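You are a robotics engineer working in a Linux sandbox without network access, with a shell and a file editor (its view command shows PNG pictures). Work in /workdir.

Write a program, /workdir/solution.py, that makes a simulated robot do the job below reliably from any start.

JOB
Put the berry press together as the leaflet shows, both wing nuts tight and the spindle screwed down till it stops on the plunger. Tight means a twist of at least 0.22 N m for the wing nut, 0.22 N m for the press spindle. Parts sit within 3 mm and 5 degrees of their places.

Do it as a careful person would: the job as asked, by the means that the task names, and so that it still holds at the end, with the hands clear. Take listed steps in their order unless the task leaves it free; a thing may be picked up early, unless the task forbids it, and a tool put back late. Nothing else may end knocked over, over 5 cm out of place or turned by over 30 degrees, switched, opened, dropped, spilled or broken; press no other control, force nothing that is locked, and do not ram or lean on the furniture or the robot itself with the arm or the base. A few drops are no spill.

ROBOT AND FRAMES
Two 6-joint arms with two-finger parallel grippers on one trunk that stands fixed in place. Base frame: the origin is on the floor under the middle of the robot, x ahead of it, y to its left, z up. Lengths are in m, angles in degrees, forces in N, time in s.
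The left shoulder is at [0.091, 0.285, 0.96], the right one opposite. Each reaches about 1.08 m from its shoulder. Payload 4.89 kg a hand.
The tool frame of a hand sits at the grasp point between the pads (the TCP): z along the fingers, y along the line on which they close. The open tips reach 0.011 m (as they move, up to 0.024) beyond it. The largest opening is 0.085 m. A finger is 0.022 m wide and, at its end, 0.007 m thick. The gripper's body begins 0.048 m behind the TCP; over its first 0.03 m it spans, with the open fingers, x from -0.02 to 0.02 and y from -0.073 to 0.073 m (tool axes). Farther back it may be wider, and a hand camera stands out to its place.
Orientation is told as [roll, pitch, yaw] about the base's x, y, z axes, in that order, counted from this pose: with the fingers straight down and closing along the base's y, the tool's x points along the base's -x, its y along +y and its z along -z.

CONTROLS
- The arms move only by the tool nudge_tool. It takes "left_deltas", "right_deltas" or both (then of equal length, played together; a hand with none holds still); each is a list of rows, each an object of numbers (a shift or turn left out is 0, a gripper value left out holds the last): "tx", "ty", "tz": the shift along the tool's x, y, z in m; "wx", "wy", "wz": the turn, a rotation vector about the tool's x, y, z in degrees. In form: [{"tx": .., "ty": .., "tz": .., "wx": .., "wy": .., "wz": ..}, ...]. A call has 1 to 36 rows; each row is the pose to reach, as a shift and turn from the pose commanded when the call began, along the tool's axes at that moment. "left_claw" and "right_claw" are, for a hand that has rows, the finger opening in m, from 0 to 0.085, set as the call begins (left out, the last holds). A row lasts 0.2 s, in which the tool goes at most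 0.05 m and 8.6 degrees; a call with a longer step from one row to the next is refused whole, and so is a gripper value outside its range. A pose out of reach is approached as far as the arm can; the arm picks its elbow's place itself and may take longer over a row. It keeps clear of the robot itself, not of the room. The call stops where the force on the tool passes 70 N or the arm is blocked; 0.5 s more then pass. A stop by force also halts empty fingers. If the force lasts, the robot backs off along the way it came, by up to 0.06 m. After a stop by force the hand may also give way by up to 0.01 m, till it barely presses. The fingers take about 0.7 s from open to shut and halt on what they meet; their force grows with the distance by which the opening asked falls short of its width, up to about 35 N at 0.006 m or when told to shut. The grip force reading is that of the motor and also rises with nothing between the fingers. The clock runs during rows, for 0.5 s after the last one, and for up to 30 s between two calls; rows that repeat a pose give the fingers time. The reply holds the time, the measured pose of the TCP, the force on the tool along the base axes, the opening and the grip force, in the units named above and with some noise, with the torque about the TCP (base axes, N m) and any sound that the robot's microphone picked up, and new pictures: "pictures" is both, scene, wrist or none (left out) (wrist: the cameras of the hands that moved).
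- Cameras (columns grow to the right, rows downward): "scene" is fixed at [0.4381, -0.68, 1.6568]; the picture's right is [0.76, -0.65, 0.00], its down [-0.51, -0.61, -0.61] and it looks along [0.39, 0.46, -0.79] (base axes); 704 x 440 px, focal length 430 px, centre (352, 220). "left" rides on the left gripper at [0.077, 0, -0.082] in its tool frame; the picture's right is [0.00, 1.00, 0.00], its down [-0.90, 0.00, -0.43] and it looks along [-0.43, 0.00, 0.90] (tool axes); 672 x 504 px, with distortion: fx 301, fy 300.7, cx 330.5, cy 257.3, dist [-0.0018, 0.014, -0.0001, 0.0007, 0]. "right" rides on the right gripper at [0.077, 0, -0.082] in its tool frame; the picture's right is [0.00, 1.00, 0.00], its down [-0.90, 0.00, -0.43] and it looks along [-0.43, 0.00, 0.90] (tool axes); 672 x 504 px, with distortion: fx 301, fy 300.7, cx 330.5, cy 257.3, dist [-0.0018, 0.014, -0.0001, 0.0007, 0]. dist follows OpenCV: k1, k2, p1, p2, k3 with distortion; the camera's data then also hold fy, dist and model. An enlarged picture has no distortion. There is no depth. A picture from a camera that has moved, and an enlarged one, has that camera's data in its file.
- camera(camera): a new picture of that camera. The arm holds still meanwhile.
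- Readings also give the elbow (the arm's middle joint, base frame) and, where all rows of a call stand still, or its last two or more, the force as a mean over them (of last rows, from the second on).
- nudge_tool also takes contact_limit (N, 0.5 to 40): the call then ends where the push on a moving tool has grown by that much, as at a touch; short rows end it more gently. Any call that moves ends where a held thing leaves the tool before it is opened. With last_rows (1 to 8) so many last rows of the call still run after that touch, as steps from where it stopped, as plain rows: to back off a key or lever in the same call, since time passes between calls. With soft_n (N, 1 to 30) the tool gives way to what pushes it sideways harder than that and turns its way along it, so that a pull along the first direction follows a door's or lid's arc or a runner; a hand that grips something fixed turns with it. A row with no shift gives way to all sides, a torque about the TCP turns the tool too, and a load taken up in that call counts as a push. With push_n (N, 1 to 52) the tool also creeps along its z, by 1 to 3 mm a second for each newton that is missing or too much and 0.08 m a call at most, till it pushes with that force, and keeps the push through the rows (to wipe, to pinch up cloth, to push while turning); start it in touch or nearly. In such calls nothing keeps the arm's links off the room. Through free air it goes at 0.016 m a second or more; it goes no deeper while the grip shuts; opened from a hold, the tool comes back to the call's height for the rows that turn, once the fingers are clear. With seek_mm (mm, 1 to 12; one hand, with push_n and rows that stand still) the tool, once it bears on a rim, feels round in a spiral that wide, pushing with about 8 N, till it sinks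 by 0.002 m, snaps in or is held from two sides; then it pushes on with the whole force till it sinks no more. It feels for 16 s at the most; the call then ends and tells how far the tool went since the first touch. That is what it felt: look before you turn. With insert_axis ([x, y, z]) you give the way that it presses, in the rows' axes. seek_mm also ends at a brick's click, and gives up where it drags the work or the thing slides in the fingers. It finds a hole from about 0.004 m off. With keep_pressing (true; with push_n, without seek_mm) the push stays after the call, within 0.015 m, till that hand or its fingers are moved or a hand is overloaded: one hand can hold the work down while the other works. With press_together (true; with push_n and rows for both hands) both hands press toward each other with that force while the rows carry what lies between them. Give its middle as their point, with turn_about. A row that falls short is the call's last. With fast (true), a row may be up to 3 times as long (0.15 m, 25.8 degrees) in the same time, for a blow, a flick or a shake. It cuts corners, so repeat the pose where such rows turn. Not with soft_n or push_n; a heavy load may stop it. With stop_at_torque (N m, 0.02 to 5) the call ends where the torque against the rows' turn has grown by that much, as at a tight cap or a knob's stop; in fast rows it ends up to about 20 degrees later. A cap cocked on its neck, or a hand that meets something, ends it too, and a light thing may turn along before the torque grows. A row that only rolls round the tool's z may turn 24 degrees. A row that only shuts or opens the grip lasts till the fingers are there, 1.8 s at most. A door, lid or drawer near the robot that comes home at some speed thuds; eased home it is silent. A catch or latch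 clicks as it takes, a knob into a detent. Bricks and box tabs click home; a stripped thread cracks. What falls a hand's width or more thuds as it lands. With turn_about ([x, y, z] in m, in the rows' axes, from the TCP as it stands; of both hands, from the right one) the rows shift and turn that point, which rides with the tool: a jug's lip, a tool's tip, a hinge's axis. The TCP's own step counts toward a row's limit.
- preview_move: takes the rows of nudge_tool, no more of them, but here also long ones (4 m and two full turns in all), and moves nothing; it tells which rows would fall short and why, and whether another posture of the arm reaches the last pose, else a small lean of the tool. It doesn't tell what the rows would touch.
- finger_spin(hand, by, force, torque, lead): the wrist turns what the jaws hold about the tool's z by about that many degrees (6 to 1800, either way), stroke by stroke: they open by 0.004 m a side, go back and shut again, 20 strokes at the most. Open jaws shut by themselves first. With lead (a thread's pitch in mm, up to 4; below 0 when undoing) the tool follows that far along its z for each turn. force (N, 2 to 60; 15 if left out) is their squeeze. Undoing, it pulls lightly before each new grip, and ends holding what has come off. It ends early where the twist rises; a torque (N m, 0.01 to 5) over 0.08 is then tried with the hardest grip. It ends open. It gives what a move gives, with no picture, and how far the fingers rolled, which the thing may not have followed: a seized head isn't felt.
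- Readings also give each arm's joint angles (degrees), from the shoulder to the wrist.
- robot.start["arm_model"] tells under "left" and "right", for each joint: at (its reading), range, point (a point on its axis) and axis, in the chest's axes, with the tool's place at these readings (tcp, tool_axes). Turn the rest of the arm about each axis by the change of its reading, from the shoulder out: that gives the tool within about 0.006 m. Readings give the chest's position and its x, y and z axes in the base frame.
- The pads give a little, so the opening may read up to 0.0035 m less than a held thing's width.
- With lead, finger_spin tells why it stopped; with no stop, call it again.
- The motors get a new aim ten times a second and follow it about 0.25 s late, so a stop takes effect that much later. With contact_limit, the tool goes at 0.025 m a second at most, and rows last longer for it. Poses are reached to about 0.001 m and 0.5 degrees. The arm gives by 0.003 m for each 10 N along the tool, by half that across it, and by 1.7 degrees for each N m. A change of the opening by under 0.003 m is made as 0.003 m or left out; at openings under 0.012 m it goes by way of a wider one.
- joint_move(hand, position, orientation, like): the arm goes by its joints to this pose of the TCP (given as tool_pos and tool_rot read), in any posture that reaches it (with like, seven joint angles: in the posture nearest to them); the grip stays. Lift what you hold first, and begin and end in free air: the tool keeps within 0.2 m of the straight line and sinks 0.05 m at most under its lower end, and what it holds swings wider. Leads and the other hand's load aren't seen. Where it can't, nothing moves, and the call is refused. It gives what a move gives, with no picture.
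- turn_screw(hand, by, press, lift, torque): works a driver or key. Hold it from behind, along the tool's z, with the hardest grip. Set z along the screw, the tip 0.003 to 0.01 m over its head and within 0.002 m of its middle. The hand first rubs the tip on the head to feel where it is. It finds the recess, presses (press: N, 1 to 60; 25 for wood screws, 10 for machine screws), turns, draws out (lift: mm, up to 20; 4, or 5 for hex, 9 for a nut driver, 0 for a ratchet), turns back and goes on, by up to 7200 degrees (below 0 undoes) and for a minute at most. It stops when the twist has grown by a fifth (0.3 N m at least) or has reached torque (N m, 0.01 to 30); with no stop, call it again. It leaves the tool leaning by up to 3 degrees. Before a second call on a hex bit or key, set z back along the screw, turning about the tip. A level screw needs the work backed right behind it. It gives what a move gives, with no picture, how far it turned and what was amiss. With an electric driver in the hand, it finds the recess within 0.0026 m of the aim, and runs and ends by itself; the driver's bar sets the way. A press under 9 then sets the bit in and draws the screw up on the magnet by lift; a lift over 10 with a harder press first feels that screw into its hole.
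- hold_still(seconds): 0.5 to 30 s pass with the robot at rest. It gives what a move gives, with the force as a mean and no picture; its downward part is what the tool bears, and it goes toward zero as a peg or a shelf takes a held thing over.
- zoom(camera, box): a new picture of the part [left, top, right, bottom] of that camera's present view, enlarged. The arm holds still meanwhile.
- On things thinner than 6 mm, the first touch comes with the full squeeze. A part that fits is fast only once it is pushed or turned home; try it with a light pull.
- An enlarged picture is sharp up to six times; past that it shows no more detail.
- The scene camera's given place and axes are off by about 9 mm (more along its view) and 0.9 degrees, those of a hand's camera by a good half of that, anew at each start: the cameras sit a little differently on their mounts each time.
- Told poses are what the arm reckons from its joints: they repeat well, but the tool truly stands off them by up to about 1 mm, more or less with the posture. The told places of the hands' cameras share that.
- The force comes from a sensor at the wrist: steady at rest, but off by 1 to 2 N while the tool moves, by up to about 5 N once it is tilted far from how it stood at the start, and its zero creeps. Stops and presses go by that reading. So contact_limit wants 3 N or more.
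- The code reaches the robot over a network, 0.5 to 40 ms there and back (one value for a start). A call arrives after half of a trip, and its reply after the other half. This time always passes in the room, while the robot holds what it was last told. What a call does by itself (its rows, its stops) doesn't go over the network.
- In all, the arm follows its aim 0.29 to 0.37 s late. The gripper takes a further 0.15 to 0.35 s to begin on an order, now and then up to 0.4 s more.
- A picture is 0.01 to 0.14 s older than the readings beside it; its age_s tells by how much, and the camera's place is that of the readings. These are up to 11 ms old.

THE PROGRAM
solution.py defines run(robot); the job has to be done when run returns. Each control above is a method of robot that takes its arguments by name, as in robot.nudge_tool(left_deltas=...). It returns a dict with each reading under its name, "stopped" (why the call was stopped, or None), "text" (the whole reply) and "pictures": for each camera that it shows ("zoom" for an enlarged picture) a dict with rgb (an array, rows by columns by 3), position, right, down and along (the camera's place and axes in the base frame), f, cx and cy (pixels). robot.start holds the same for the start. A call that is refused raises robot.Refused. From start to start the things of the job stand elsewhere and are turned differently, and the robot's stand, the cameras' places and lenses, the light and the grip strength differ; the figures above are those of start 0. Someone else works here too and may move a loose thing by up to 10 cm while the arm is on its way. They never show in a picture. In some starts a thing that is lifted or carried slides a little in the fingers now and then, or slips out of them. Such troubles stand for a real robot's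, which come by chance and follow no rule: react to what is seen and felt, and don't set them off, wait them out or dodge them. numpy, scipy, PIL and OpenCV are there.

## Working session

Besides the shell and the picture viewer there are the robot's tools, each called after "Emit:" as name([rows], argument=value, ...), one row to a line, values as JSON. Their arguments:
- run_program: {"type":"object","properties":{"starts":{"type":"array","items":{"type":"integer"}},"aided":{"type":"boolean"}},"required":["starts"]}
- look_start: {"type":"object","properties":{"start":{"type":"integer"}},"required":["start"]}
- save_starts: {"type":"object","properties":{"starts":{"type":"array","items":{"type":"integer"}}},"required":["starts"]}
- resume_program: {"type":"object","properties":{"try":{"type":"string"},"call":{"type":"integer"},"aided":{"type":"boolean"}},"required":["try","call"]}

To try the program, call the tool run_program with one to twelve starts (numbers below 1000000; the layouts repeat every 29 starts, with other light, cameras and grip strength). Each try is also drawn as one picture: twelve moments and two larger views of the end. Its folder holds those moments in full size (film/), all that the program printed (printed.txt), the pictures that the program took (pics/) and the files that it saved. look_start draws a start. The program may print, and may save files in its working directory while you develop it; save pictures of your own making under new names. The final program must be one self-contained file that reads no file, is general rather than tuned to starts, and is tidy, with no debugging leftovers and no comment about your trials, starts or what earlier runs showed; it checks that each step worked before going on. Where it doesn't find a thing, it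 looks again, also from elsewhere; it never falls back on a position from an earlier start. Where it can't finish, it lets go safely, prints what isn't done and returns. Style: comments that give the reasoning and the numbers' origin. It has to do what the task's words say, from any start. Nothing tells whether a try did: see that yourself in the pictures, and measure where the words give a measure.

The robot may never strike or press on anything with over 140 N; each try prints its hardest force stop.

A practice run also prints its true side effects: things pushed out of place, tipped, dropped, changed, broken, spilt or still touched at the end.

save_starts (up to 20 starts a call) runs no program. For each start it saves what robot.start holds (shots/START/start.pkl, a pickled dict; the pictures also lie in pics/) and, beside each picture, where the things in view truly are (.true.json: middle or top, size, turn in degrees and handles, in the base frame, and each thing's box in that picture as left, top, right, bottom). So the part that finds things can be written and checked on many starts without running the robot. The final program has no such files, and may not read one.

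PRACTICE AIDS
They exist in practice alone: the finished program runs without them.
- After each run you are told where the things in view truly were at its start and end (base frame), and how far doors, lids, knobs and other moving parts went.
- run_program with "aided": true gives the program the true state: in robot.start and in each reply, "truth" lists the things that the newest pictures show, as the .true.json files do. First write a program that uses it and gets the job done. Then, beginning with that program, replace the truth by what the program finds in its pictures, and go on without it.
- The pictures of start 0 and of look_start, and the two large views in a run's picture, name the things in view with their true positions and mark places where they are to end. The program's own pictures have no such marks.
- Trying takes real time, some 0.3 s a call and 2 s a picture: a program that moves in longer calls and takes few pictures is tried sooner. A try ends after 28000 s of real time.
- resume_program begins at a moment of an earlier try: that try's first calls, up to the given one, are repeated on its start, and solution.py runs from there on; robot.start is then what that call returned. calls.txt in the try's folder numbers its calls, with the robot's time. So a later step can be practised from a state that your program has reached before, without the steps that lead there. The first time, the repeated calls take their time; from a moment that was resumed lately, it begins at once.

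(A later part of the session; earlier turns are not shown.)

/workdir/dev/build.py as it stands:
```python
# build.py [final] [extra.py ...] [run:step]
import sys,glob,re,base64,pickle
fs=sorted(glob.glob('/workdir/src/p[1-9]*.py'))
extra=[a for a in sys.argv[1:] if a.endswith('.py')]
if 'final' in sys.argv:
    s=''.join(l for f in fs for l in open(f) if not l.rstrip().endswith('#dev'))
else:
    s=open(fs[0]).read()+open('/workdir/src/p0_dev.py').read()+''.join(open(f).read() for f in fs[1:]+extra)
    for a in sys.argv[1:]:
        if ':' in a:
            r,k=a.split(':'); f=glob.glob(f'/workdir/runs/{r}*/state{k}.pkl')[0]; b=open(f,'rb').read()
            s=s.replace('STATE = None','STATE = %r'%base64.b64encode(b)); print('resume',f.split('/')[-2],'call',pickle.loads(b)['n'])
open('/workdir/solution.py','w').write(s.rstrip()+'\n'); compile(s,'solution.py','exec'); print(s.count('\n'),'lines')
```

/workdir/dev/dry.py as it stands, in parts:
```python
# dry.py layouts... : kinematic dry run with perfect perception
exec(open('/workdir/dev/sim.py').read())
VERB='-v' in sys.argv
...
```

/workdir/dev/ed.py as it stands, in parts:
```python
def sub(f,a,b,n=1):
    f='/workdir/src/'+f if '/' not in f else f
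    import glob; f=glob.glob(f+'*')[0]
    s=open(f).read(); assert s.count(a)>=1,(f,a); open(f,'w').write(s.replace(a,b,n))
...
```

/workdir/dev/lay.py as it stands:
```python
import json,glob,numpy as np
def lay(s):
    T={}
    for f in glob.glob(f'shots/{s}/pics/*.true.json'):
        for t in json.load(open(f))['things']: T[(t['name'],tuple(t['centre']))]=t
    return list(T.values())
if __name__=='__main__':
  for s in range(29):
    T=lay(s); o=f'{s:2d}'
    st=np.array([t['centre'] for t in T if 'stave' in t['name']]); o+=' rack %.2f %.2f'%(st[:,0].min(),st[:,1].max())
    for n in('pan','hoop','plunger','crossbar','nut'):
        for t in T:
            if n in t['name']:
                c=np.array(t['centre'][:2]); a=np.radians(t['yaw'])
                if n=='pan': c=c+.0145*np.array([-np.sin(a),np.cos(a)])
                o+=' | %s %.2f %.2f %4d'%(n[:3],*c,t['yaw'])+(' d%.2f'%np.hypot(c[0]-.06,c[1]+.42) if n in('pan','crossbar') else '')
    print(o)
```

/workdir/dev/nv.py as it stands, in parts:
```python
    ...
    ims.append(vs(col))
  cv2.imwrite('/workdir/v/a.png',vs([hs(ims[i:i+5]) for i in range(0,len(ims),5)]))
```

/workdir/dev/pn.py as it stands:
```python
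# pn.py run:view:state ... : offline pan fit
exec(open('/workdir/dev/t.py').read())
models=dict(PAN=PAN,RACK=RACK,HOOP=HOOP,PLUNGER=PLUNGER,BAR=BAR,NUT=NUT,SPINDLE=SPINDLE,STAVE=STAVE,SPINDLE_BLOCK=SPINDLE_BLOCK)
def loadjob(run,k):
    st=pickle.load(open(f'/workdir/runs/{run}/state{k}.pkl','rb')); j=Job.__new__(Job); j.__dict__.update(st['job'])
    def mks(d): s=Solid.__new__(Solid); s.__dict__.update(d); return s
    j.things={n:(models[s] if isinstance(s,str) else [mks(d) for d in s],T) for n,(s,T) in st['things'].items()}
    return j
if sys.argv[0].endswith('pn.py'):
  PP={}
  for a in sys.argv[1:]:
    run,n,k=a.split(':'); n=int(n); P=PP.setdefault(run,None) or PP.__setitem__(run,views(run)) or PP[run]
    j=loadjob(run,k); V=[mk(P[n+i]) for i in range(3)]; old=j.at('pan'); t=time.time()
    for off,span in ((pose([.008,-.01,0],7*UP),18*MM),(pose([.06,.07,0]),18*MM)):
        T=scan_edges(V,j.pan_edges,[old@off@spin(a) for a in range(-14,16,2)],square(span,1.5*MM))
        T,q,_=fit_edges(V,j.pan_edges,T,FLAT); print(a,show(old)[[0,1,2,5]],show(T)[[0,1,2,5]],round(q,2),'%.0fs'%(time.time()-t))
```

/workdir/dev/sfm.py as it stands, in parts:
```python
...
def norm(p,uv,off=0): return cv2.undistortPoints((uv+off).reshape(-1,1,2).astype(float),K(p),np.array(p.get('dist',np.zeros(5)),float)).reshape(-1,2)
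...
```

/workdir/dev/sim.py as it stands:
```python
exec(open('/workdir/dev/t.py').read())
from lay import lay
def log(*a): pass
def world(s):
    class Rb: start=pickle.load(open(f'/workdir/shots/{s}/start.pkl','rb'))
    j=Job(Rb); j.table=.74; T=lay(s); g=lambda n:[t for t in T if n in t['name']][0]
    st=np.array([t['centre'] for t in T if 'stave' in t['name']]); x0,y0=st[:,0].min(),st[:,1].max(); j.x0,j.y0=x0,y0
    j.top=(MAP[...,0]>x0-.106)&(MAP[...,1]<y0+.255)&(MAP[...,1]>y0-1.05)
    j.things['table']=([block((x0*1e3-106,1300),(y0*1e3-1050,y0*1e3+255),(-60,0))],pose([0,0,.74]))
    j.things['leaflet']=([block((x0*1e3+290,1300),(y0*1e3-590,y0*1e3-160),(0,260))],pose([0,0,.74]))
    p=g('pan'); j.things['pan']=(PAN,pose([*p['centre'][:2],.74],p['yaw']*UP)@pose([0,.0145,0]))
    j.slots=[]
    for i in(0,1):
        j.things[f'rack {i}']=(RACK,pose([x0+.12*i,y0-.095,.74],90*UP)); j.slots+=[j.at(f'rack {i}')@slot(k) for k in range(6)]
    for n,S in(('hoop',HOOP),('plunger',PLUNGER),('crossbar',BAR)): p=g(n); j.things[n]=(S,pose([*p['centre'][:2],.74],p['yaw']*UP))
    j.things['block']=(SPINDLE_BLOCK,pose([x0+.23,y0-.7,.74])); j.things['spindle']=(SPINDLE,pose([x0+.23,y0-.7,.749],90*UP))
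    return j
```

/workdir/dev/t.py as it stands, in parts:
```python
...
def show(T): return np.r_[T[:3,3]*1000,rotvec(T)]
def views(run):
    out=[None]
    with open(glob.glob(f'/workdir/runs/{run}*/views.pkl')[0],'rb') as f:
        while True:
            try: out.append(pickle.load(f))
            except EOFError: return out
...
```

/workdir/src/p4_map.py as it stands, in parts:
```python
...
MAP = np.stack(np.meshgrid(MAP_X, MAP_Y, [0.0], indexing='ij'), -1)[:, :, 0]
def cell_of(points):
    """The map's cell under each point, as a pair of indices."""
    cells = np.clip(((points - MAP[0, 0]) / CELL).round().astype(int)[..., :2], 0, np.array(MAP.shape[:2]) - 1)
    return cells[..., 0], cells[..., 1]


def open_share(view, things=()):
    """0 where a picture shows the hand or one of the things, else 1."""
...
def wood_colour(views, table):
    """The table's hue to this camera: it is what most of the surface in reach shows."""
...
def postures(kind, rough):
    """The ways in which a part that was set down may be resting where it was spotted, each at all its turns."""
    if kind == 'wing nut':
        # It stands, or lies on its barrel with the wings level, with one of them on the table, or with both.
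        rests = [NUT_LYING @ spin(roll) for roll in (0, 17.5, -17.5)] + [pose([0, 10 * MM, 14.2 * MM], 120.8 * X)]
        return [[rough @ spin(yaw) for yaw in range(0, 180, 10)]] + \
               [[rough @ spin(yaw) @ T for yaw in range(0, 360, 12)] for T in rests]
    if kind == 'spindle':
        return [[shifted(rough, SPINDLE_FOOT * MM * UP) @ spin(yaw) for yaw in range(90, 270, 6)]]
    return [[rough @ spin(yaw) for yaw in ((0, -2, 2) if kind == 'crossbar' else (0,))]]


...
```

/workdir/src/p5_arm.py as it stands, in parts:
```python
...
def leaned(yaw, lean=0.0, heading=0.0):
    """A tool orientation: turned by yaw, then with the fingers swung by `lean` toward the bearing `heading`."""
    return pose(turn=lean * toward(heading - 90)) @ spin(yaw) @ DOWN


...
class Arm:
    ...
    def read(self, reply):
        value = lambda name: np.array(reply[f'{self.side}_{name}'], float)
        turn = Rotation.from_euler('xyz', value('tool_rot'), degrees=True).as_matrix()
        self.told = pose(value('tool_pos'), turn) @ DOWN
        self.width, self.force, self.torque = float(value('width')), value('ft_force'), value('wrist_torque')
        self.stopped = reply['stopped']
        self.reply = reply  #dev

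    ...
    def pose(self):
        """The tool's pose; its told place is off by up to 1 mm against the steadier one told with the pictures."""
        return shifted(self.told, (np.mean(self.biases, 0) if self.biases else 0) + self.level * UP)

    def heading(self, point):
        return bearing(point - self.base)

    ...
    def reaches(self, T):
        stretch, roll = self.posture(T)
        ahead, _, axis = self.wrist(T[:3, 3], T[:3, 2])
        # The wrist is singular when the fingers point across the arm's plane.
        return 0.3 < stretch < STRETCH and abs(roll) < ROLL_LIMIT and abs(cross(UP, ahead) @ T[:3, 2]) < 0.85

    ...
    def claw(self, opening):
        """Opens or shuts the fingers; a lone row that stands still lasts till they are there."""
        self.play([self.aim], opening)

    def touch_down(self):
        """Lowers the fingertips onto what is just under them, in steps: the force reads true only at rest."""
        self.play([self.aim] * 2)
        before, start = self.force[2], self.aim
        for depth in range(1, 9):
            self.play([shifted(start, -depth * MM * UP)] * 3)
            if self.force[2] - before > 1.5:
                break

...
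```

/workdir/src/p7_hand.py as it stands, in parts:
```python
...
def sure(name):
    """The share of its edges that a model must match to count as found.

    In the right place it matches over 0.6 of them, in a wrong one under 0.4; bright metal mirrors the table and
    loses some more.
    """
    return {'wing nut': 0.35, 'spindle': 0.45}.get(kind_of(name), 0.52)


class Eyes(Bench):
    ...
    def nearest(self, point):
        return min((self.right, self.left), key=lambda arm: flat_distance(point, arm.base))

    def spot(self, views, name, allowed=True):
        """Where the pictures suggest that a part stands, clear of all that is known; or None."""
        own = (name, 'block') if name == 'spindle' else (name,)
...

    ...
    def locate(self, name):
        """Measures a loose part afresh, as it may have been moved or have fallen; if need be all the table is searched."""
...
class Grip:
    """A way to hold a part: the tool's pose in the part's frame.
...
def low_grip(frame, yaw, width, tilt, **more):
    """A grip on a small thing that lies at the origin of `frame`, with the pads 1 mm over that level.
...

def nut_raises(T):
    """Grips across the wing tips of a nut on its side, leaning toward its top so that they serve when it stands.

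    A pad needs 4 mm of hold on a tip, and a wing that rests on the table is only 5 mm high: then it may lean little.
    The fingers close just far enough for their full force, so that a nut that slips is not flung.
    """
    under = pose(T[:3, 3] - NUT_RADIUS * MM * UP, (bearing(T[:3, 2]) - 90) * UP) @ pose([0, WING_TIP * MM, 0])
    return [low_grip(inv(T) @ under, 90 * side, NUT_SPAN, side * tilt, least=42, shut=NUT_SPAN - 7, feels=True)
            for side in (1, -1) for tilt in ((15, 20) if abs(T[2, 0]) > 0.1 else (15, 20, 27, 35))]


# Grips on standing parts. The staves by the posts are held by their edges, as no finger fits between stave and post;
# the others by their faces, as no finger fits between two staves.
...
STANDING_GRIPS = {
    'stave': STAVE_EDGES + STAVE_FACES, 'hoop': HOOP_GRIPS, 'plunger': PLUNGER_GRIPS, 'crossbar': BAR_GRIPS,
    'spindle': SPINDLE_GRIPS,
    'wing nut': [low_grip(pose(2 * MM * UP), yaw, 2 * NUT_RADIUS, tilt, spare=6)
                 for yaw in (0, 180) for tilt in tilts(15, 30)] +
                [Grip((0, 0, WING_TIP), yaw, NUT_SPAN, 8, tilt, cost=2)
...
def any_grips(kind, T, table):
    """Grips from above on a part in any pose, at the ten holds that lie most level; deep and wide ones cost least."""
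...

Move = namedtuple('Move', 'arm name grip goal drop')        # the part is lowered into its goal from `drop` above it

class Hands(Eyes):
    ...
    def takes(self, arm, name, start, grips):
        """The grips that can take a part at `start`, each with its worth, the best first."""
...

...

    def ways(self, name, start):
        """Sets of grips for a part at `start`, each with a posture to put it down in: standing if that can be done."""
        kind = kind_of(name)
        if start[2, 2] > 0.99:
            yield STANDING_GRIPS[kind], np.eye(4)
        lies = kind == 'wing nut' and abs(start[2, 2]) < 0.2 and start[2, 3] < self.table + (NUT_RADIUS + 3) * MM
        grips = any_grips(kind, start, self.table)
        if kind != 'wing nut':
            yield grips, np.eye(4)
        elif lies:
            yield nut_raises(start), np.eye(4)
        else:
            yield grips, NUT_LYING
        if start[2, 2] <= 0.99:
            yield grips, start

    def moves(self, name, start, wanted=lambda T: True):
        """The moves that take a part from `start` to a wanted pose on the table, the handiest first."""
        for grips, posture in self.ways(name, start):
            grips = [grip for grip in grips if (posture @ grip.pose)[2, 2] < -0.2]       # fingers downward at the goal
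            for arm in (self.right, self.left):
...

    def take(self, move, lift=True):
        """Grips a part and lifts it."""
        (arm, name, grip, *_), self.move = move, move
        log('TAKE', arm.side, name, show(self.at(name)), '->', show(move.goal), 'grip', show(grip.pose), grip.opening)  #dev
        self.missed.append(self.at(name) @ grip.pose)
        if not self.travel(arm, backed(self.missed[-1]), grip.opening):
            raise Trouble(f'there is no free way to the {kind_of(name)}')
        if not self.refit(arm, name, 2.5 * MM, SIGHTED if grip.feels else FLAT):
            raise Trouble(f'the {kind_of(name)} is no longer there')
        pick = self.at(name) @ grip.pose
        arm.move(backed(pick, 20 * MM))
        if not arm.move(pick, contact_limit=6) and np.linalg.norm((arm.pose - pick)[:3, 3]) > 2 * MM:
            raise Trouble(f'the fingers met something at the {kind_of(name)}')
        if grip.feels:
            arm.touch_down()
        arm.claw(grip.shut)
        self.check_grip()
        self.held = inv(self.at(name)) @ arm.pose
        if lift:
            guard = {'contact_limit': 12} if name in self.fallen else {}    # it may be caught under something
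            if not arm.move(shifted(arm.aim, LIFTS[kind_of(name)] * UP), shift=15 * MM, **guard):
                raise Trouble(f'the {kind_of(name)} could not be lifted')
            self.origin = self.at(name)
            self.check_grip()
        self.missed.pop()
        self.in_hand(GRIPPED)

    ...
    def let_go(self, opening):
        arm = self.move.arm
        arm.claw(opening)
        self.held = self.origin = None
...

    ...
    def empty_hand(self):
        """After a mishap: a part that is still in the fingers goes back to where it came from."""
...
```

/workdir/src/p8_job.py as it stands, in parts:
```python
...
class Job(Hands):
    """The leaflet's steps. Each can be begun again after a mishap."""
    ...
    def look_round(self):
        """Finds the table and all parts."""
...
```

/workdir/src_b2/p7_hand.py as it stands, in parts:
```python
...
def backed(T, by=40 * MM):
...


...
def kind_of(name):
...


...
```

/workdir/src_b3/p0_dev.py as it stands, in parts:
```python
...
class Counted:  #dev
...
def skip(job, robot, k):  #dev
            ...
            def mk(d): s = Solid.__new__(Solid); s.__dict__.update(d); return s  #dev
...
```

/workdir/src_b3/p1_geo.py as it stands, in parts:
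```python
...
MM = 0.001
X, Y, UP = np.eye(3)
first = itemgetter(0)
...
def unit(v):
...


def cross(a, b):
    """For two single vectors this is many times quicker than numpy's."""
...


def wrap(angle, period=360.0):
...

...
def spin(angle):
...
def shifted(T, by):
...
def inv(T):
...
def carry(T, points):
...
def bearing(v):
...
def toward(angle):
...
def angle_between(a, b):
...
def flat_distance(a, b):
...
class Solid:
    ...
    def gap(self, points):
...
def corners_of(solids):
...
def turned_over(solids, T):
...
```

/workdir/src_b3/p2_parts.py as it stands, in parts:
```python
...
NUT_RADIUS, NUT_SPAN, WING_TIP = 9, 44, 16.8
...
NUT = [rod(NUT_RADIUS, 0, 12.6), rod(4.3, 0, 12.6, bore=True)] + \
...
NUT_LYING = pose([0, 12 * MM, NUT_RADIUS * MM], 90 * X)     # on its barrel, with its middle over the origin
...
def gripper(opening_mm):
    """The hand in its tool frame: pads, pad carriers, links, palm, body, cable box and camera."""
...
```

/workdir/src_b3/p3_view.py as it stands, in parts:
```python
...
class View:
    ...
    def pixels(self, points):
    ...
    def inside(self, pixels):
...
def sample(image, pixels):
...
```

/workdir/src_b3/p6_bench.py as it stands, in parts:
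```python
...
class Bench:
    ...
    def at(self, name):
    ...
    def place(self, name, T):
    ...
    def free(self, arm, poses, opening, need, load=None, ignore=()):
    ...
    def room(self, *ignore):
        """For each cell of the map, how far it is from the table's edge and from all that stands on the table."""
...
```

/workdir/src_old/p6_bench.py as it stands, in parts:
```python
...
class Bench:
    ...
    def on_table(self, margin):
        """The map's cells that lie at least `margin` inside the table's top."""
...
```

```bash
cd /workdir; cat > /tmp/a.py <<'E'
exec(open('/workdir/dev/sim.py').read())
ims=[]
for s in (10,14,15,17,18,19,20,21,23,24,26,27):
    P=views(f'033_start{s}')[1:]; V=[mk(p) for p in P]; w=wood_colour(V,.74)
    for v in V: v.wood=w
    j=world(s); ok=(j.room()>.004)&(MAP[...,1]>-.2); out=[]; col=[]
    for k in range(2):
        T=spot(V,'wing nut',.74,ok,[])
        if T is None: out.append(None); col.append(np.zeros((120,120,3),'u1')); continue
        p=T[:3,3]; ok&=flat_distance(MAP,p)>.04
        out.append((tuple((p[:2]*1000).round().astype(int).tolist()),round(float(flat_distance(p,j.left.base)),3),round(float(flat_distance(p,j.right.base)),3),int(j.room()[cell_of(p)]*1000),round(float(spot.score),2)))
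        g=np.stack(np.meshgrid(np.linspace(.05,-.05,120),np.linspace(.05,-.05,120),[.012],indexing='ij'),-1)[:,:,0]+p
        v=max(V,key=lambda v:(v.inside(v.pixels(g))*sample(open_share(v),v.pixels(g))).mean()-flat_distance(v.eye,p)/3); u=v.pixels(g).astype('f4')
        im=cv2.remap(v.rgb[:,:,::-1].copy(),u[...,0],u[...,1],cv2.INTER_CUBIC); cv2.putText(im,str(s),(2,14),0,.5,(0,255,255),1); col.append(im)
    print(s,out); ims.append(vs(col))
cv2.imwrite('/workdir/v/a.png',hs(ims))
E
python /tmp/a.py
```

```text
10 [((864, 132), 0.854, 0.975, 20, 0.24), None]
14 [((758, 292), 0.71, 0.997, 66, 0.47), ((934, 136), 0.919, 1.036, 90, 0.41)]
15 [((680, 356), 0.623, 0.993, 72, 0.48), ((962, 154), 0.94, 1.069, 69, 0.47)]
17 [((948, 26), 0.971, 0.994, 94, 0.48), ((768, 64), 0.792, 0.858, 26, 0.46)]
18 [((778, 220), 0.745, 0.962, 16, 0.46), None]
19 [((830, 316), 0.777, 1.065, 82, 0.49), ((932, 58), 0.944, 0.994, 61, 0.48)]
20 [((684, 12), 0.746, 0.759, 40, 0.46), ((798, 108), 0.801, 0.907, 22, 0.39)]
21 [((934, 54), 0.948, 0.994, 38, 0.39), ((1012, -200), 1.136, 0.977, 28, 0.3)]
23 [((902, 166), 0.879, 1.026, 58, 0.46), ((818, 366), 0.76, 1.092, 32, 0.42)]
24 [((938, -20), 0.982, 0.965, 65, 0.48), ((758, -28), 0.829, 0.801, 34, 0.43)]
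26 [((802, -18), 0.862, 0.844, 26, 0.41), ((928, 34), 0.95, 0.98, 32, 0.2)]
27 [((832, 288), 0.783, 1.047, 54, 0.43), ((632, 120), 0.646, 0.787, 40, 0.43)]
```

View /workdir/v/a.png

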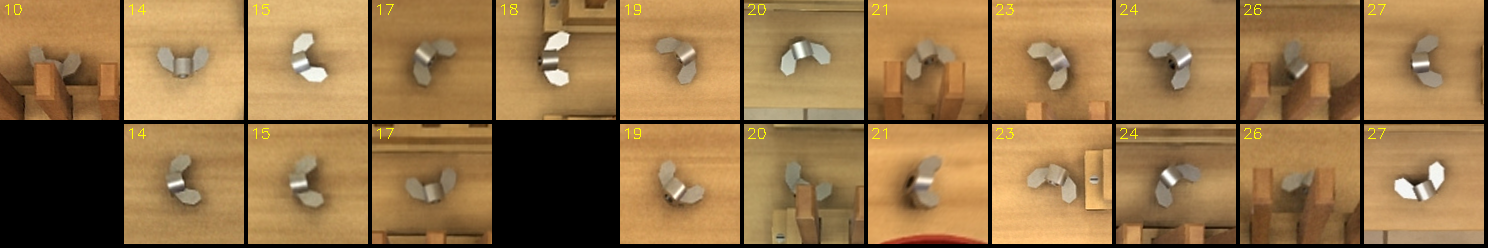

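```bash
cd /workdir; cat > /tmp/a.py <<'E'
exec(open('/workdir/dev/sim.py').read())
j=world(13); arm=j.left
for tilt in (0,15,20,30,40,50,55,60,65,70):
  o=[]
  for aside in (-20,-10,0,10,20):
    best=0
    for d in np.arange(.85,1.15,.002):
        p=arm.base*[1,1,0]+d*toward(-15)+.758*UP
        for yaw in (0,180):
            h=arm.heading(p)+aside; T=leaned(h+yaw,tilt,h); P=carry(T,corners_of([gripper(0)[0],gripper(0)[3]])); low=P[P[:,2]<P[:,2].min()+.0005].mean(0)
            T=shifted(T,p-low)
            if arm.reaches(T) and j.gap(arm,T,0)>.002: best=d
    o.append(round(best,3))
  print(tilt,o)
E
python /tmp/a.py; sed -n 1,242p src/p1_geo.py | grep -n "^def \|^class \|^[A-Z]" | cut -c1-150
```

```text
0 [np.float64(0.902), np.float64(0.902), np.float64(0.902), np.float64(0.902), np.float64(0.902)]
15 [np.float64(0.94), np.float64(0.948), np.float64(0.95), np.float64(0.946), np.float64(0.942)]
20 [np.float64(0.958), np.float64(0.96), np.float64(0.956), np.float64(0.952), np.float64(0.948)]
30 [np.float64(0.976), np.float64(0.97), np.float64(0.966), np.float64(0.96), np.float64(0.956)]
40 [np.float64(0.992), np.float64(0.982), np.float64(0.976), np.float64(0.97), np.float64(0.964)]
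50 [np.float64(1.008), np.float64(0.994), np.float64(0.984), np.float64(0.978), np.float64(0.972)]
55 [np.float64(1.016), np.float64(1.0), np.float64(0.99), np.float64(0.894), np.float64(0.896)]
60 [0, 0, 0, 0, 0]
65 [0, 0, 0, 0, 0]
70 [0, 0, 0, 0, 0]
3:All parts are found with the hand cameras: first by colour, then by fitting a solid model of the part to its
18:MM = 0.001
19:X, Y, UP = np.eye(3)
23:class Trouble(Exception):
29:def unit(v):
33:def cross(a, b):
38:def wrap(angle, period=360.0):
42:def pose(at=(0, 0, 0), turn=(0, 0, 0)):
50:def spin(angle):
54:def shifted(T, by):
58:def inv(T):
62:def carry(T, points):
66:def rotvec(T):
70:def bearing(v):
74:def toward(angle):
78:def angle_between(a, b):
82:def flat_distance(a, b):
86:def upright(T):
90:def backed(T, by=40 * MM):
94:def all_round(T, step=30):
98:def lattice(low, high, cell):
102:DOWN = pose(turn=180 * Y)                                   # the tool at roll, pitch and yaw 0
103:ALONG_X = pose(turn=np.array([Y, UP, X]).T)                 # lays a prism along x; its outline is then (y, z)
104:ALONG_Y = pose(turn=np.array([X, UP, -Y]).T)                # lays a prism along y; its outline is then (x, z)
107:class Solid:
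161:def block(x, y, z, **more):
167:def rod(radius, low, high, x=0.0, **more):
173:def corners_of(solids):
178:def ball_round(*solids):
184:def middle_of(solids):
188:def radius_of(solids):
192:def turned_over(solids, T):
196:def within(solids, points):
200:def filling(solids, count):
207:def skin(solids, spacing=5 * MM):
217:def hidden(points, eye, things, grow):
228:def least_gap(points, radii, things):
```

```bash
cd /workdir; cat > /tmp/a.py <<'E'
exec(open('/workdir/dev/sim.py').read())
exec(open('/workdir/dev/pn.py').read().split("exec(open('/workdir/dev/t.py').read())")[1].split('if sys.argv')[0])
for r in ('032_start42','032_start45','032_start51','032_start54','031_start9','028_start7'):
    k=loadjob(r,1); 
    if 'leaflet' in k.things: c=corners_of(k.things['leaflet'][0]); print(r,(c[c[:,2]<.1,:2]*1000).round().astype(int).tolist())
j=world(13); arm=j.left; del j.things['leaflet']
for tilt in (0,15,20,30,40,45,50,55,60):
  o=[]
  for aside in (-30,-20,-10,0,10,20):
    best=0
    for d in np.arange(.85,1.15,.002):
        p=arm.base*[1,1,0]+d*toward(-15)+.758*UP
        for yaw in (0,180):
            h=arm.heading(p)+aside; T=leaned(h+yaw,tilt,h); P=carry(T,corners_of([gripper(0)[0],gripper(0)[3]])); low=P[P[:,2]<P[:,2].min()+.0005].mean(0)
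            T=shifted(T,p-low)
            if arm.reaches(T) and j.gap(arm,T,0)>.002: best=d
    o.append(round(float(best),3))
  print(tilt,o)
E
python /tmp/a.py; sed -n 100,242p src/p1_geo.py
```

```text
032_start42 [[1198, 50], [1122, 48], [972, 26], [972, -18], [1016, -388], [1198, -370]]
032_start45 [[1198, 78], [1170, 78], [1068, 58], [1072, -10], [1132, -350], [1198, -348]]
032_start51 [[1176, 66], [1138, 84], [1058, 80], [960, -286], [960, -328], [1108, -368], [1148, -368], [1198, -280], [1198, 46]]
032_start54 [[1198, 68], [1084, 62], [1068, 56], [1048, -296], [1050, -360], [1198, -368]]
031_start9 [[1180, 58], [1024, 50], [988, -284], [988, -334], [1018, -372], [1174, -382], [1198, -344], [1198, -30], [1190, 54]]
028_start7 [[1198, 62], [1090, 46], [1090, 4], [1144, -364], [1198, -362]]
0 [0.914, 0.914, 0.914, 0.914, 0.914, 0.914]
15 [0.962, 0.968, 0.97, 0.97, 0.97, 0.966]
20 [0.98, 0.986, 0.99, 0.99, 0.99, 0.986]
30 [1.012, 1.02, 1.026, 1.026, 1.024, 1.018]
40 [1.038, 1.048, 1.052, 1.054, 1.05, 1.042]
45 [1.046, 1.056, 1.062, 1.064, 1.06, 1.052]
50 [1.052, 1.064, 1.07, 1.072, 1.068, 1.058]
55 [1.056, 1.068, 1.076, 1.076, 1.072, 1.062]
60 [1.056, 0.0, 0.0, 0.0, 0.0, 0.0]


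DOWN = pose(turn=180 * Y)                                   # the tool at roll, pitch and yaw 0
ALONG_X = pose(turn=np.array([Y, UP, X]).T)                 # lays a prism along x; its outline is then (y, z)
ALONG_Y = pose(turn=np.array([X, UP, -Y]).T)                # lays a prism along y; its outline is then (x, z)


class Solid:
    """A convex prism, given in mm. It yields the edges that a camera sees, hides what is behind it and is an obstacle.

    With `taper` its top is smaller than its foot by these factors. A bore only lends its two rims to the picture;
    `hole` is the radius about the z axis within which it is empty.
    """

    def __init__(self, outline, low, high, place=np.eye(4), bore=False, taper=1.0, hole=0.0):
        flat = np.array(outline, float) * MM
        sides = np.roll(flat, -1, 0) - flat
        if sides[0, 0] * sides[1, 1] < sides[0, 1] * sides[1, 0]:
            flat = flat[::-1]
        n = len(flat)
        foot, top = np.c_[flat, np.full(n, low * MM)], np.c_[flat * taper, np.full(n, high * MM)]
        normals = np.vstack([unit(np.cross(np.roll(foot, -1, 0) - foot, top - foot) / MM ** 2), -UP, UP])
        edges = []                                          # rows: point, direction, the two faces, is it a crease
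        for i in range(n):
            j = (i + 1) % n
            lines = [(foot[i], foot[j], n, 1), (top[i], top[j], n + 1, 1)]
            for a, b, other, crease in lines + ([] if bore else [(foot[j], top[j], j, n < 12)]):
                count = int(np.clip(np.linalg.norm(b - a) / (1.5 * MM), 1, 14 + np.linalg.norm(b - a) / (12 * MM)))
                edges += [np.r_[a + (b - a) * (k + .5) / count, unit(b - a), i, other, crease] for k in range(count)]
        edges = np.array(edges)
        self.bore, self.hole = bore, hole * MM
        self.corners = carry(place, np.vstack([foot, top]))
        self.normals = normals @ place[:3, :3].T
        self.offsets = (self.corners @ self.normals.T).max(0)
        self.points, self.tangents = carry(place, edges[:, :3]), edges[:, 3:6] @ place[:3, :3].T
        self.faces, self.crease = edges[:, 6:8].astype(int), edges[:, 8] > 0
        self.low, self.high = self.corners.min(0), self.corners.max(0)

    def edges(self, eye):
        """Points and directions of the creases and the outline that face the eye."""
        front = (self.normals @ eye - self.offsets > 0)[self.faces]
        keep = front[:, 1] if self.bore else np.where(self.crease, front.any(1), front[:, 0] != front[:, 1])
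        return self.points[keep], self.tangents[keep]

    def hides(self, points, eye, grow):
        """Whether the line from each point to the eye passes through the solid, grown by `grow`."""
        start = points @ self.normals.T - self.offsets - grow
        end = self.normals @ eye - self.offsets - grow
        cut = start / np.where(abs(start - end) < 1e-12, 1e-12, start - end)
        enter = np.where(start > 0, np.where(end > 0, 2.0, cut), 0.0).max(1)
        leave = np.where((start <= 0) & (end > 0), cut, 1.0).min(1)
        if self.hole:                                       # the line is farthest from the axis at one of its ends
            ends = [points + share[:, None] * (eye - points) for share in (enter, leave)]
            return (enter < leave) & (np.maximum(*(np.hypot(p[:, 0], p[:, 1]) for p in ends)) > self.hole - grow)
        return enter < leave

    def gap(self, points):
        gaps = (self.normals @ points.T - self.offsets[:, None]).max(0)
        return np.maximum(gaps, self.hole - np.hypot(points[:, 0], points[:, 1])) if self.hole else gaps


def block(x, y, z, **more):
    """A box; a single number is a full size about zero, a pair a range."""
    (x0, x1), (y0, y1), (z0, z1) = (r if np.ndim(r) else (-r / 2, r / 2) for r in (x, y, z))
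    return Solid([(x0, y0), (x1, y0), (x1, y1), (x0, y1)], z0, z1, **more)


def rod(radius, low, high, x=0.0, **more):
    count = 24 if radius < 10 else 48 if radius < 50 else 72
    a = np.arange(count) * 2 * np.pi / count
    return Solid(np.c_[x + radius * np.cos(a), radius * np.sin(a)], low, high, **more)


def corners_of(solids):
    return np.vstack([solid.corners for solid in solids])


@lru_cache(maxsize=None)
def ball_round(*solids):
    corners = corners_of(solids)
    middle = (corners.min(0) + corners.max(0)) / 2
    return middle, np.linalg.norm(corners - middle, axis=1).max()


def middle_of(solids):
    return ball_round(*solids)[0]


def radius_of(solids):
    return ball_round(*solids)[1]


def turned_over(solids, T):
    return T @ pose(middle_of(solids), 180 * X) @ pose(-middle_of(solids))


def within(solids, points):
    return np.any([solid.gap(points) < -0.5 * MM for solid in solids if not solid.bore], 0)


def filling(solids, count):
    """So many points spread through some solids."""
    corners = corners_of(solids)
    points = np.random.default_rng(0).uniform(corners.min(0), corners.max(0), (50 * count, 3))
    return points[within(solids, points)][:count]


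def skin(solids, spacing=5 * MM):
    """Points all over some solids, for clearance checks."""
    points = []
    for solid in solids:
        grid = lattice(solid.low + MM, solid.high, 2 * spacing).reshape(-1, 3)
        points += [solid.corners, solid.points, grid[abs(solid.gap(grid) + spacing) < spacing]]
    points = np.vstack(points)
    return points[np.unique(np.round(points / spacing), axis=0, return_index=True)[1]]


def hidden(points, eye, things, grow):
    """Which points lie behind any of the things, given as pairs of solids and pose."""
    out = np.zeros(len(points), bool)
    for solids, T in things:
        local, local_eye = carry(inv(T), points), carry(inv(T), eye)
        for solid in solids:
            if not solid.bore:
                out |= solid.hides(local, local_eye, grow)
    return out


def least_gap(points, radii, things):
    """The smallest gap between some balls and the things; gaps over 30 mm all count the same."""
    least, radii = 30 * MM, np.broadcast_to(radii, len(points))
    points = np.ascontiguousarray(points.T)                 # a row for each coordinate is far quicker here
    for solids, T in things:
        middle, radius = ball_round(*solids)
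        offsets = points - carry(T, middle)[:, None]
        near = np.flatnonzero((offsets * offsets).sum(0) < (radii + (radius + max(least, 0))) ** 2)
        local, sizes = T[:3, :3].T @ offsets[:, near] + middle[:, None], radii[near]
        for solid in solids if len(near) else ():
            close = np.maximum(solid.low[:, None] - local, local - solid.high[:, None]).max(0) < sizes + least
            if close.any() and not solid.bore:
                least = min(least, (solid.gap(local[:, close].T) - sizes[close]).min())
    return least
```

View /workdir/runs/033_start21/film.png

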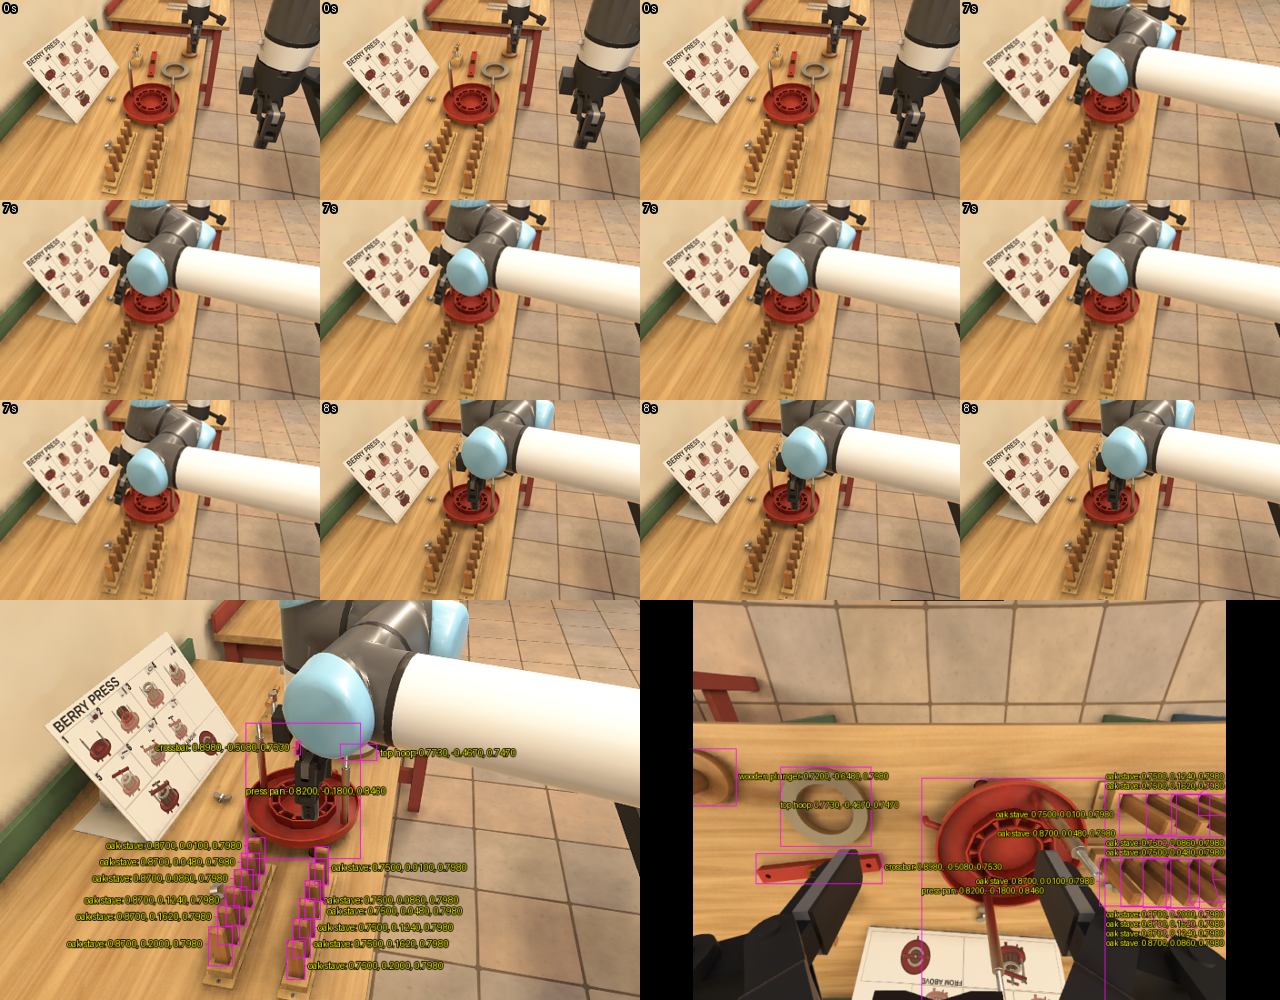

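```bash
cd /workdir; cp -r src src_b4; cat > /tmp/e.py <<'E'
exec(open('/workdir/dev/ed.py').read())
s=open('/workdir/src/p7_hand.py').read()
a=s.index('def nut_raises(T):'); b=s.index('# Grips on standing parts.')
sub('p7',s[a:b],'''def tip_grips(T, table):
    """Grips across the wing tips of a nut on its side; those that lean toward its top still serve when it stands.

    A pad needs 4 mm of hold on a tip, and a wing that rests on the table is only 5 mm high: then it may lean little.
    The fingers close just far enough for their full force, so that a nut that slips is not flung.
    """
    middle = carry(T, WING_TIP * MM * UP)
    level = middle[2] - abs(T[2, 0]) * NUT_SPAN / 2 * MM > table + 6.8 * MM
    under = inv(T) @ pose([*middle[:2], table], bearing(T[:3, 0]) * UP)
    return [low_grip(under, yaw, NUT_SPAN, tilt, least=42, shut=NUT_SPAN - 7, feels=True)
            for yaw in (90, -90) for tilt in tilts(15, 20, *(27, 35) * int(level))]


def presses(T, heading):
    """The shut fingertips on the barrel of a nut, upright or leaning about toward `heading`, the most upright first."""
    barrel = carry(T, NUT[0].corners)
    height = barrel[:, 2].max()
    top = inv(T) @ pose([*barrel[barrel[:, 2] > height - 2 * MM, :2].mean(0), height + MM])
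    turns = [(yaw, 0) for yaw in range(0, 360, 30)] + \\
            [(heading + aside + 90 + 90 * side, side * tilt)
             for tilt in (12, 20, 28, 36, 44, 50, 55) for aside in tilts(25, 50, 90) for side in (1, -1)]
    # Leaning, they bear on an edge 10 mm from their middle.
    return [Grip((0, 0, 0), yaw, 0, 0, tilt, 10 * np.sign(tilt), spare=0, frame=top) for yaw, tilt in turns]


''')
sub('p7','''    def ways(self, name, start):
        """Sets of grips for a part at `start`, each with a posture to put it down in: standing if that can be done."""
        kind = kind_of(name)
        if start[2, 2] > 0.99:
            yield STANDING_GRIPS[kind], np.eye(4)
        lies = kind == 'wing nut' and abs(start[2, 2]) < 0.2 and start[2, 3] < self.table + (NUT_RADIUS + 3) * MM
        grips = any_grips(kind, start, self.table)
        if kind != 'wing nut':
            yield grips, np.eye(4)
        elif lies:
            yield nut_raises(start), np.eye(4)
        else:
            yield grips, NUT_LYING
        if start[2, 2] <= 0.99:
            yield grips, start

    def moves(self, name, start, wanted=lambda T: True):
        """The moves that take a part from `start` to a wanted pose on the table, the handiest first."""
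        for grips, posture in self.ways(name, start):
''','''    def on_table(self, name, T):
        return carry(T, corners_of(self.things[name][0]))[:, 2].min() < self.table + 3 * MM

    def ways(self, name, start):
        """Sets of grips for a part at `start`, each with a posture to put it down in that is nearer to standing."""
        kind, lean = kind_of(name), angle_between(start[:3, 2], UP)
        if lean < 8:
            yield STANDING_GRIPS[kind], np.eye(4)
        if kind != 'wing nut':
            yield any_grips(kind, start, self.table), np.eye(4)
        elif lean > 165:                                    # it stands on its wings: set down leaning, it topples
            yield any_grips(kind, start, self.table), pose(turn=155 * X)
        elif 78 < lean < 135 and self.on_table(name, start):
            yield tip_grips(start, self.table), np.eye(4) if lean < 102 else NUT_LYING

    def moves(self, name, start, wanted=lambda T: True, ways=None):
        """The moves that take a part from `start` to a wanted pose on the table, the handiest first."""
        for grips, posture in ways or self.ways(name, start):
''')
sub('p7','''    def take(self, move, lift=True):
        """Grips a part and lifts it."""
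        (arm, name, grip, *_), self.move = move, move
        log('TAKE', arm.side, name, show(self.at(name)), '->', show(move.goal), 'grip', show(grip.pose), grip.opening)  #dev
''','''    def slides(self, name):
        """The moves that slide a nut straight over the table to where it is handier, the best first."""
        start, middle = self.at(name), self.middle(name)
        if kind_of(name) != 'wing nut' or not self.on_table(name, start):
            return
        arm, room = self.nearest(middle), self.room(name)
        shifts = np.array([length * toward(a) for length in np.arange(0.04, 0.3, 0.02) for a in range(0, 360, 10)])
        on_way = np.linspace(0, shifts, 30)
        gone, rooms = np.linalg.norm(on_way, axis=-1), room[cell_of(middle + on_way)]
        # The nut needs 27 mm round its middle to pass, and must draw away from what it touches now.
        passes = (rooms >= np.minimum(27 * MM, rooms[0] - 3 * MM + gone / 8)).all(0)
        # Upright fingers reach 0.91 m at the table, and an open hand wants about 60 mm of room.
        costs = np.maximum(flat_distance(middle + shifts, arm.base), 0.85) - 2 * np.minimum(rooms[-1], 60 * MM) \\
            - self.room(*self.things)[cell_of(middle + shifts)].clip(0, 90 * MM) + gone[-1] / 8
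        grips = [grip for _, grip in self.takes(arm, name, start, presses(start, arm.heading(middle)))]
        for shift, grip in product(shifts[passes][costs[passes].argsort()][:60], grips[:12]):
            goal = shifted(start, shift)
            way = [shifted(start, step) @ grip.pose for step in np.linspace(0, shift, 12)[::-1]]
            if self.free(arm, [backed(way[0])] + way, 0, 3 * MM, ignore=(name, 'table')):
                yield Move(arm, name, grip, goal, 0)

    def reach_for(self, move):
        """Brings the open fingers to a part, after a last look at it from close by."""
        (arm, name, grip, *_), self.move = move, move
        log('TAKE', arm.side, name, show(self.at(name)), '->', show(move.goal), 'grip', show(grip.pose), grip.opening, 'tilt %.0f' % angle_between((self.at(name) @ grip.pose)[:3, 2], -UP))  #dev
''')
sub('p7','''        if grip.feels:
            arm.touch_down()
        arm.claw(grip.shut)
''','''
    def slide(self, move):
        """Presses the shut fingertips on a nut and draws it along: rubber holds on steel better than wood does."""
        arm, name, _, goal, _ = move
        shift = (goal - self.at(name))[:3, 3]
        self.reach_for(move)
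        arm.touch_down(PRESS[0])
        arm.move(shifted(arm.aim, shift), shift=8 * MM)
        self.place(name, shifted(self.at(name), shift))
        self.let_go(0)
        self.move = None

    def take(self, move, lift=True):
        """Grips a part and lifts it."""
        arm, name, grip, *_ = move
        self.reach_for(move)
        if grip.feels:
            arm.touch_down(1.5)
        arm.claw(grip.shut)
''')
sub('p7','Move = namedtuple(','PRESS = [5]\nMove = namedtuple(')
sub('p5','def touch_down(self):','def touch_down(self, force):')
sub('p5','self.force[2] - before > 1.5','self.force[2] - before > force')
sub('p4',"rests = [NUT_LYING @ spin(roll) for roll in (0, 17.5, -17.5)] + [pose([0, 10 * MM, 14.2 * MM], 120.8 * X)]\n        return [[rough @ spin(yaw) for yaw in range(0, 180, 10)]] + \\","rests = [NUT_LYING @ spin(roll) for roll in (0, 17.5, -17.5)] + [pose([0, 10 * MM, 14.2 * MM], 120.8 * X)]\n        return [[rough @ spin(yaw) @ T for yaw in range(0, 180, 10)] for T in (np.eye(4), turned_over(NUT, np.eye(4)))] + \\")
sub('p4',"# It stands, or lies on its barrel","# It stands either way up, or lies on its barrel")
E
cat dev/ed.py; python /tmp/e.py; cat > dev/x_sl.py <<'E'
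def run(robot):
    robot = Counted(robot); job = Job(robot)
    skip(job, robot, 0); job.look_round(); skip(job, robot, 1)
    rng = np.random.default_rng(1); t0 = time.time(); names = ['wing nut 0', 'wing nut 1']
    desc = lambda T: 'lean %.0f roll %.0f' % (angle_between(T[:3, 2], UP), np.degrees(np.arcsin(T[2, 0])))
    for k in range(60):
        if time.time() - t0 > 420: break
        name = names[k % 2]
        try:
            job.fallen.pop(name, None); T = job.at(name); move = None
            if k < 4: move = next(job.slides(name), None)
            else:
                want = [0, 20, 36, 50][rng.integers(4)]; PRESS[0] = [3, 7][rng.integers(2)]
                arm = job.nearest(T[:3, 3]); G = [g for _, g in job.takes(arm, name, T, presses(T, arm.heading(T[:3, 3])))]
                G.sort(key=lambda g: abs(g.cost * 5 - want)); room = job.room(name)
                for _ in range(60):
                    sh = 0.06 * toward(rng.uniform(0, 360)); m = job.middle(name)
                    if G and room[cell_of(m + sh)] > .05 and room[cell_of(m + sh / 2)] > .03 and flat_distance(m + sh, arm.base) < .95 and job.free(arm, [shifted(T, sh * s) @ G[0].pose for s in (.5, 1)], 0, .004, ignore=(name, 'table')):
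                        move = Move(arm, name, G[0], shifted(T, sh), 0); break
            if move is None: log('NONE', name); continue
            m = job.middle(name); sh = (move.goal - T)[:3, 3]; job.slide(move); job.locate(name); d = job.middle(name) - m; S = job.at(name)
            log('RESULT', name[-1], 'tilt %.0f' % (move.grip.cost * 5), 'N', PRESS[0], 'way %.0f' % wrap(bearing(sh) - bearing(T[:3, 2])), 'len %.0f got %.0f side %.0f' % (np.linalg.norm(sh) * 1e3, d @ unit(sh) * 1e3, cross(unit(sh), d)[2] * 1e3), desc(T), '->', desc(S), 'turn %.0f' % wrap(bearing(S[:3, 0]) - bearing(T[:3, 0])))
        except (Trouble, ValueError) as e:
            log('MISHAP', e, traceback.format_exc() if isinstance(e, ValueError) else ''); job.empty_hand()
            with suppress(Trouble): job.locate(name)
E
cat > /tmp/a.py <<'E'
exec(open('/workdir/dev/sim.py').read())
exec(open('/workdir/dev/pn.py').read().split("exec(open('/workdir/dev/t.py').read())")[1].split('if sys.argv')[0])
for r,s in (('032_start42',13),('032_start45',16)):
  for st in (1,16):
    k=loadjob(r,st); w=world(s); k.left,k.right=w.left,w.right
    for n in ('wing nut 0','wing nut 1'):
        t=time.time(); m=next(k.slides(n),None)
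        print(r,st,n,(k.middle(n)*1000).round(), m and (m.arm.side,((m.goal-k.at(n))[:3,3]*1000).round(),m.grip.cost*5,(k.at(n)@m.grip.pose)[:3,2].round(2)),'%.1fs'%(time.time()-t))
E
python /tmp/a.py
```

```text
def sub(f,a,b,n=1):
    f='/workdir/src/'+f if '/' not in f else f
    import glob; f=glob.glob(f+'*')[0]
    s=open(f).read(); assert s.count(a)>=1,(f,a); open(f,'w').write(s.replace(a,b,n))
def between(f,a,b,new):
    import glob; f=glob.glob('/workdir/src/'+f+'*')[0]
    s=open(f).read(); i=s.index(a); j=s.index(b,i) if b else len(s); open(f,'w').write(s[:i]+new+s[j:])
032_start42 1 wing nut 0 [950. 327. 749.] ('left', array([-46.,  39.,   0.]), 0.0, array([ 0.,  0., -1.])) 0.3s
032_start42 1 wing nut 1 [1080.  125.  749.] None 0.0s
032_start42 16 wing nut 0 [950. 327. 749.] ('left', array([-46.,  39.,   0.]), 0.0, array([ 0.,  0., -1.])) 0.2s
032_start42 16 wing nut 1 [1080.  125.  749.] ('left', array([-173.,  100.,    0.]), 44.0, array([ 0.67, -0.19, -0.72])) 0.0s
032_start45 1 wing nut 0 [867. 387. 748.] ('left', array([39.,  7.,  0.]), 0.0, array([ 0., -0., -1.])) 0.3s
032_start45 1 wing nut 1 [712. 257. 749.] ('left', array([-21., 118.,   0.]), 0.0, array([ 0., -0., -1.])) 0.2s
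032_start45 16 wing nut 0 [867. 387. 748.] ('left', array([39.,  7.,  0.]), 0.0, array([ 0., -0., -1.])) 0.3s
032_start45 16 wing nut 1 [712. 257. 749.] ('left', array([-21., 118.,   0.]), 0.0, array([ 0., -0., -1.])) 0.3s
```

```bash
cd /workdir; python dev/build.py dev/x_sl.py
```

```text
2193 lines
```

Emit:
run_program(starts=[16,18], aided=true)

```text
start 16: the program ran to its end; ended at 551 s after 386 calls; force stops 0; side effects: none; picture: runs/034_start16/film.png
truly, at the start (base frame, m): press pan middle [0.875, -0.1, 0.846], turned -90.0 degrees; oak stave middle [0.75, 0.3, 0.798], turned -90.0 degrees; oak stave middle [0.75, 0.262, 0.798], turned -90.0 degrees; oak stave middle [0.75, 0.224, 0.798], turned -90.0 degrees; oak stave middle [0.75, 0.186, 0.798], turned -90.0 degrees; oak stave middle [0.75, 0.148, 0.798], turned -90.0 degrees; oak stave middle [0.75, 0.11, 0.798], turned -90.0 degrees; oak stave middle [0.87, 0.3, 0.798], turned -90.0 degrees; oak stave middle [0.87, 0.262, 0.798], turned -90.0 degrees; oak stave middle [0.87, 0.224, 0.798], turned -90.0 degrees; oak stave middle [0.87, 0.186, 0.798], turned -90.0 degrees; oak stave middle [0.87, 0.148, 0.798], turned -90.0 degrees; oak stave middle [0.87, 0.11, 0.798], turned -90.0 degrees; wooden plunger middle [0.784, -0.627, 0.798], turned -135.0 degrees; top hoop middle [0.782, -0.386, 0.747], turned -73.0 degrees; crossbar middle [0.921, -0.427, 0.753], turned -84.0 degrees
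truly, at the end (base frame, m): press pan middle [0.875, -0.1, 0.846], turned -90.0 degrees; oak stave middle [0.75, 0.3, 0.798], turned -90.0 degrees; oak stave middle [0.75, 0.262, 0.798], turned -90.0 degrees; oak stave middle [0.75, 0.224, 0.798], turned -90.0 degrees; oak stave middle [0.75, 0.186, 0.798], turned -90.0 degrees; oak stave middle [0.75, 0.148, 0.798], turned -90.0 degrees; oak stave middle [0.75, 0.11, 0.798], turned -90.0 degrees; oak stave middle [0.87, 0.3, 0.798], turned -90.0 degrees; oak stave middle [0.87, 0.262, 0.798], turned -90.0 degrees; oak stave middle [0.87, 0.224, 0.798], turned -90.0 degrees; oak stave middle [0.87, 0.186, 0.798], turned -90.0 degrees; oak stave middle [0.87, 0.148, 0.798], turned -90.0 degrees; oak stave middle [0.87, 0.11, 0.798], turned -90.0 degrees; wooden plunger middle [0.784, -0.627, 0.798], turned -135.0 degrees; top hoop middle [0.782, -0.386, 0.747], turned -73.0 degrees; crossbar middle [0.921, -0.427, 0.753], turned -84.0 degrees

start 18: the program ran to its end; ended at 609 s after 392 calls; force stops 0; side effects: none; picture: runs/034_start18/film.png
truly, at the start (base frame, m): press pan middle [0.799, -0.191, 0.846], turned -178.0 degrees; oak stave middle [0.7, 0.2, 0.798], turned -90.0 degrees; oak stave middle [0.7, 0.162, 0.798], turned -90.0 degrees; oak stave middle [0.7, 0.124, 0.798], turned -90.0 degrees; oak stave middle [0.7, 0.086, 0.798], turned -90.0 degrees; oak stave middle [0.7, 0.048, 0.798], turned -90.0 degrees; oak stave middle [0.7, 0.01, 0.798], turned -90.0 degrees; oak stave middle [0.82, 0.2, 0.798], turned -90.0 degrees; oak stave middle [0.82, 0.162, 0.798], turned -90.0 degrees; oak stave middle [0.82, 0.124, 0.798], turned -90.0 degrees; oak stave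 middle [0.82, 0.086, 0.798], turned -90.0 degrees; oak stave middle [0.82, 0.048, 0.798], turned -90.0 degrees; oak stave middle [0.82, 0.01, 0.798], turned -90.0 degrees; wooden plunger middle [0.734, -0.607, 0.798], turned -32.0 degrees; top hoop middle [0.722, -0.44, 0.747], turned -83.0 degrees; crossbar middle [0.855, -0.551, 0.753], turned -102.0 degrees
truly, at the end (base frame, m): press pan middle [0.799, -0.191, 0.846], turned -178.0 degrees; oak stave middle [0.7, 0.2, 0.798], turned -90.0 degrees; oak stave middle [0.7, 0.162, 0.798], turned -90.0 degrees; oak stave middle [0.7, 0.124, 0.798], turned -90.0 degrees; oak stave middle [0.7, 0.086, 0.798], turned -90.0 degrees; oak stave middle [0.7, 0.048, 0.798], turned -90.0 degrees; oak stave middle [0.7, 0.01, 0.798], turned -90.0 degrees; oak stave middle [0.82, 0.2, 0.798], turned -90.0 degrees; oak stave middle [0.82, 0.162, 0.798], turned -90.0 degrees; oak stave middle [0.82, 0.124, 0.798], turned -90.0 degrees; oak stave middle [0.82, 0.086, 0.798], turned -90.0 degrees; oak stave middle [0.82, 0.048, 0.798], turned -90.0 degrees; oak stave middle [0.82, 0.01, 0.798], turned -90.0 degrees; wooden plunger middle [0.734, -0.607, 0.798], turned -32.0 degrees; top hoop middle [0.722, -0.44, 0.747], turned -83.0 degrees; crossbar middle [0.855, -0.551, 0.753], turned -102.0 degrees
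```

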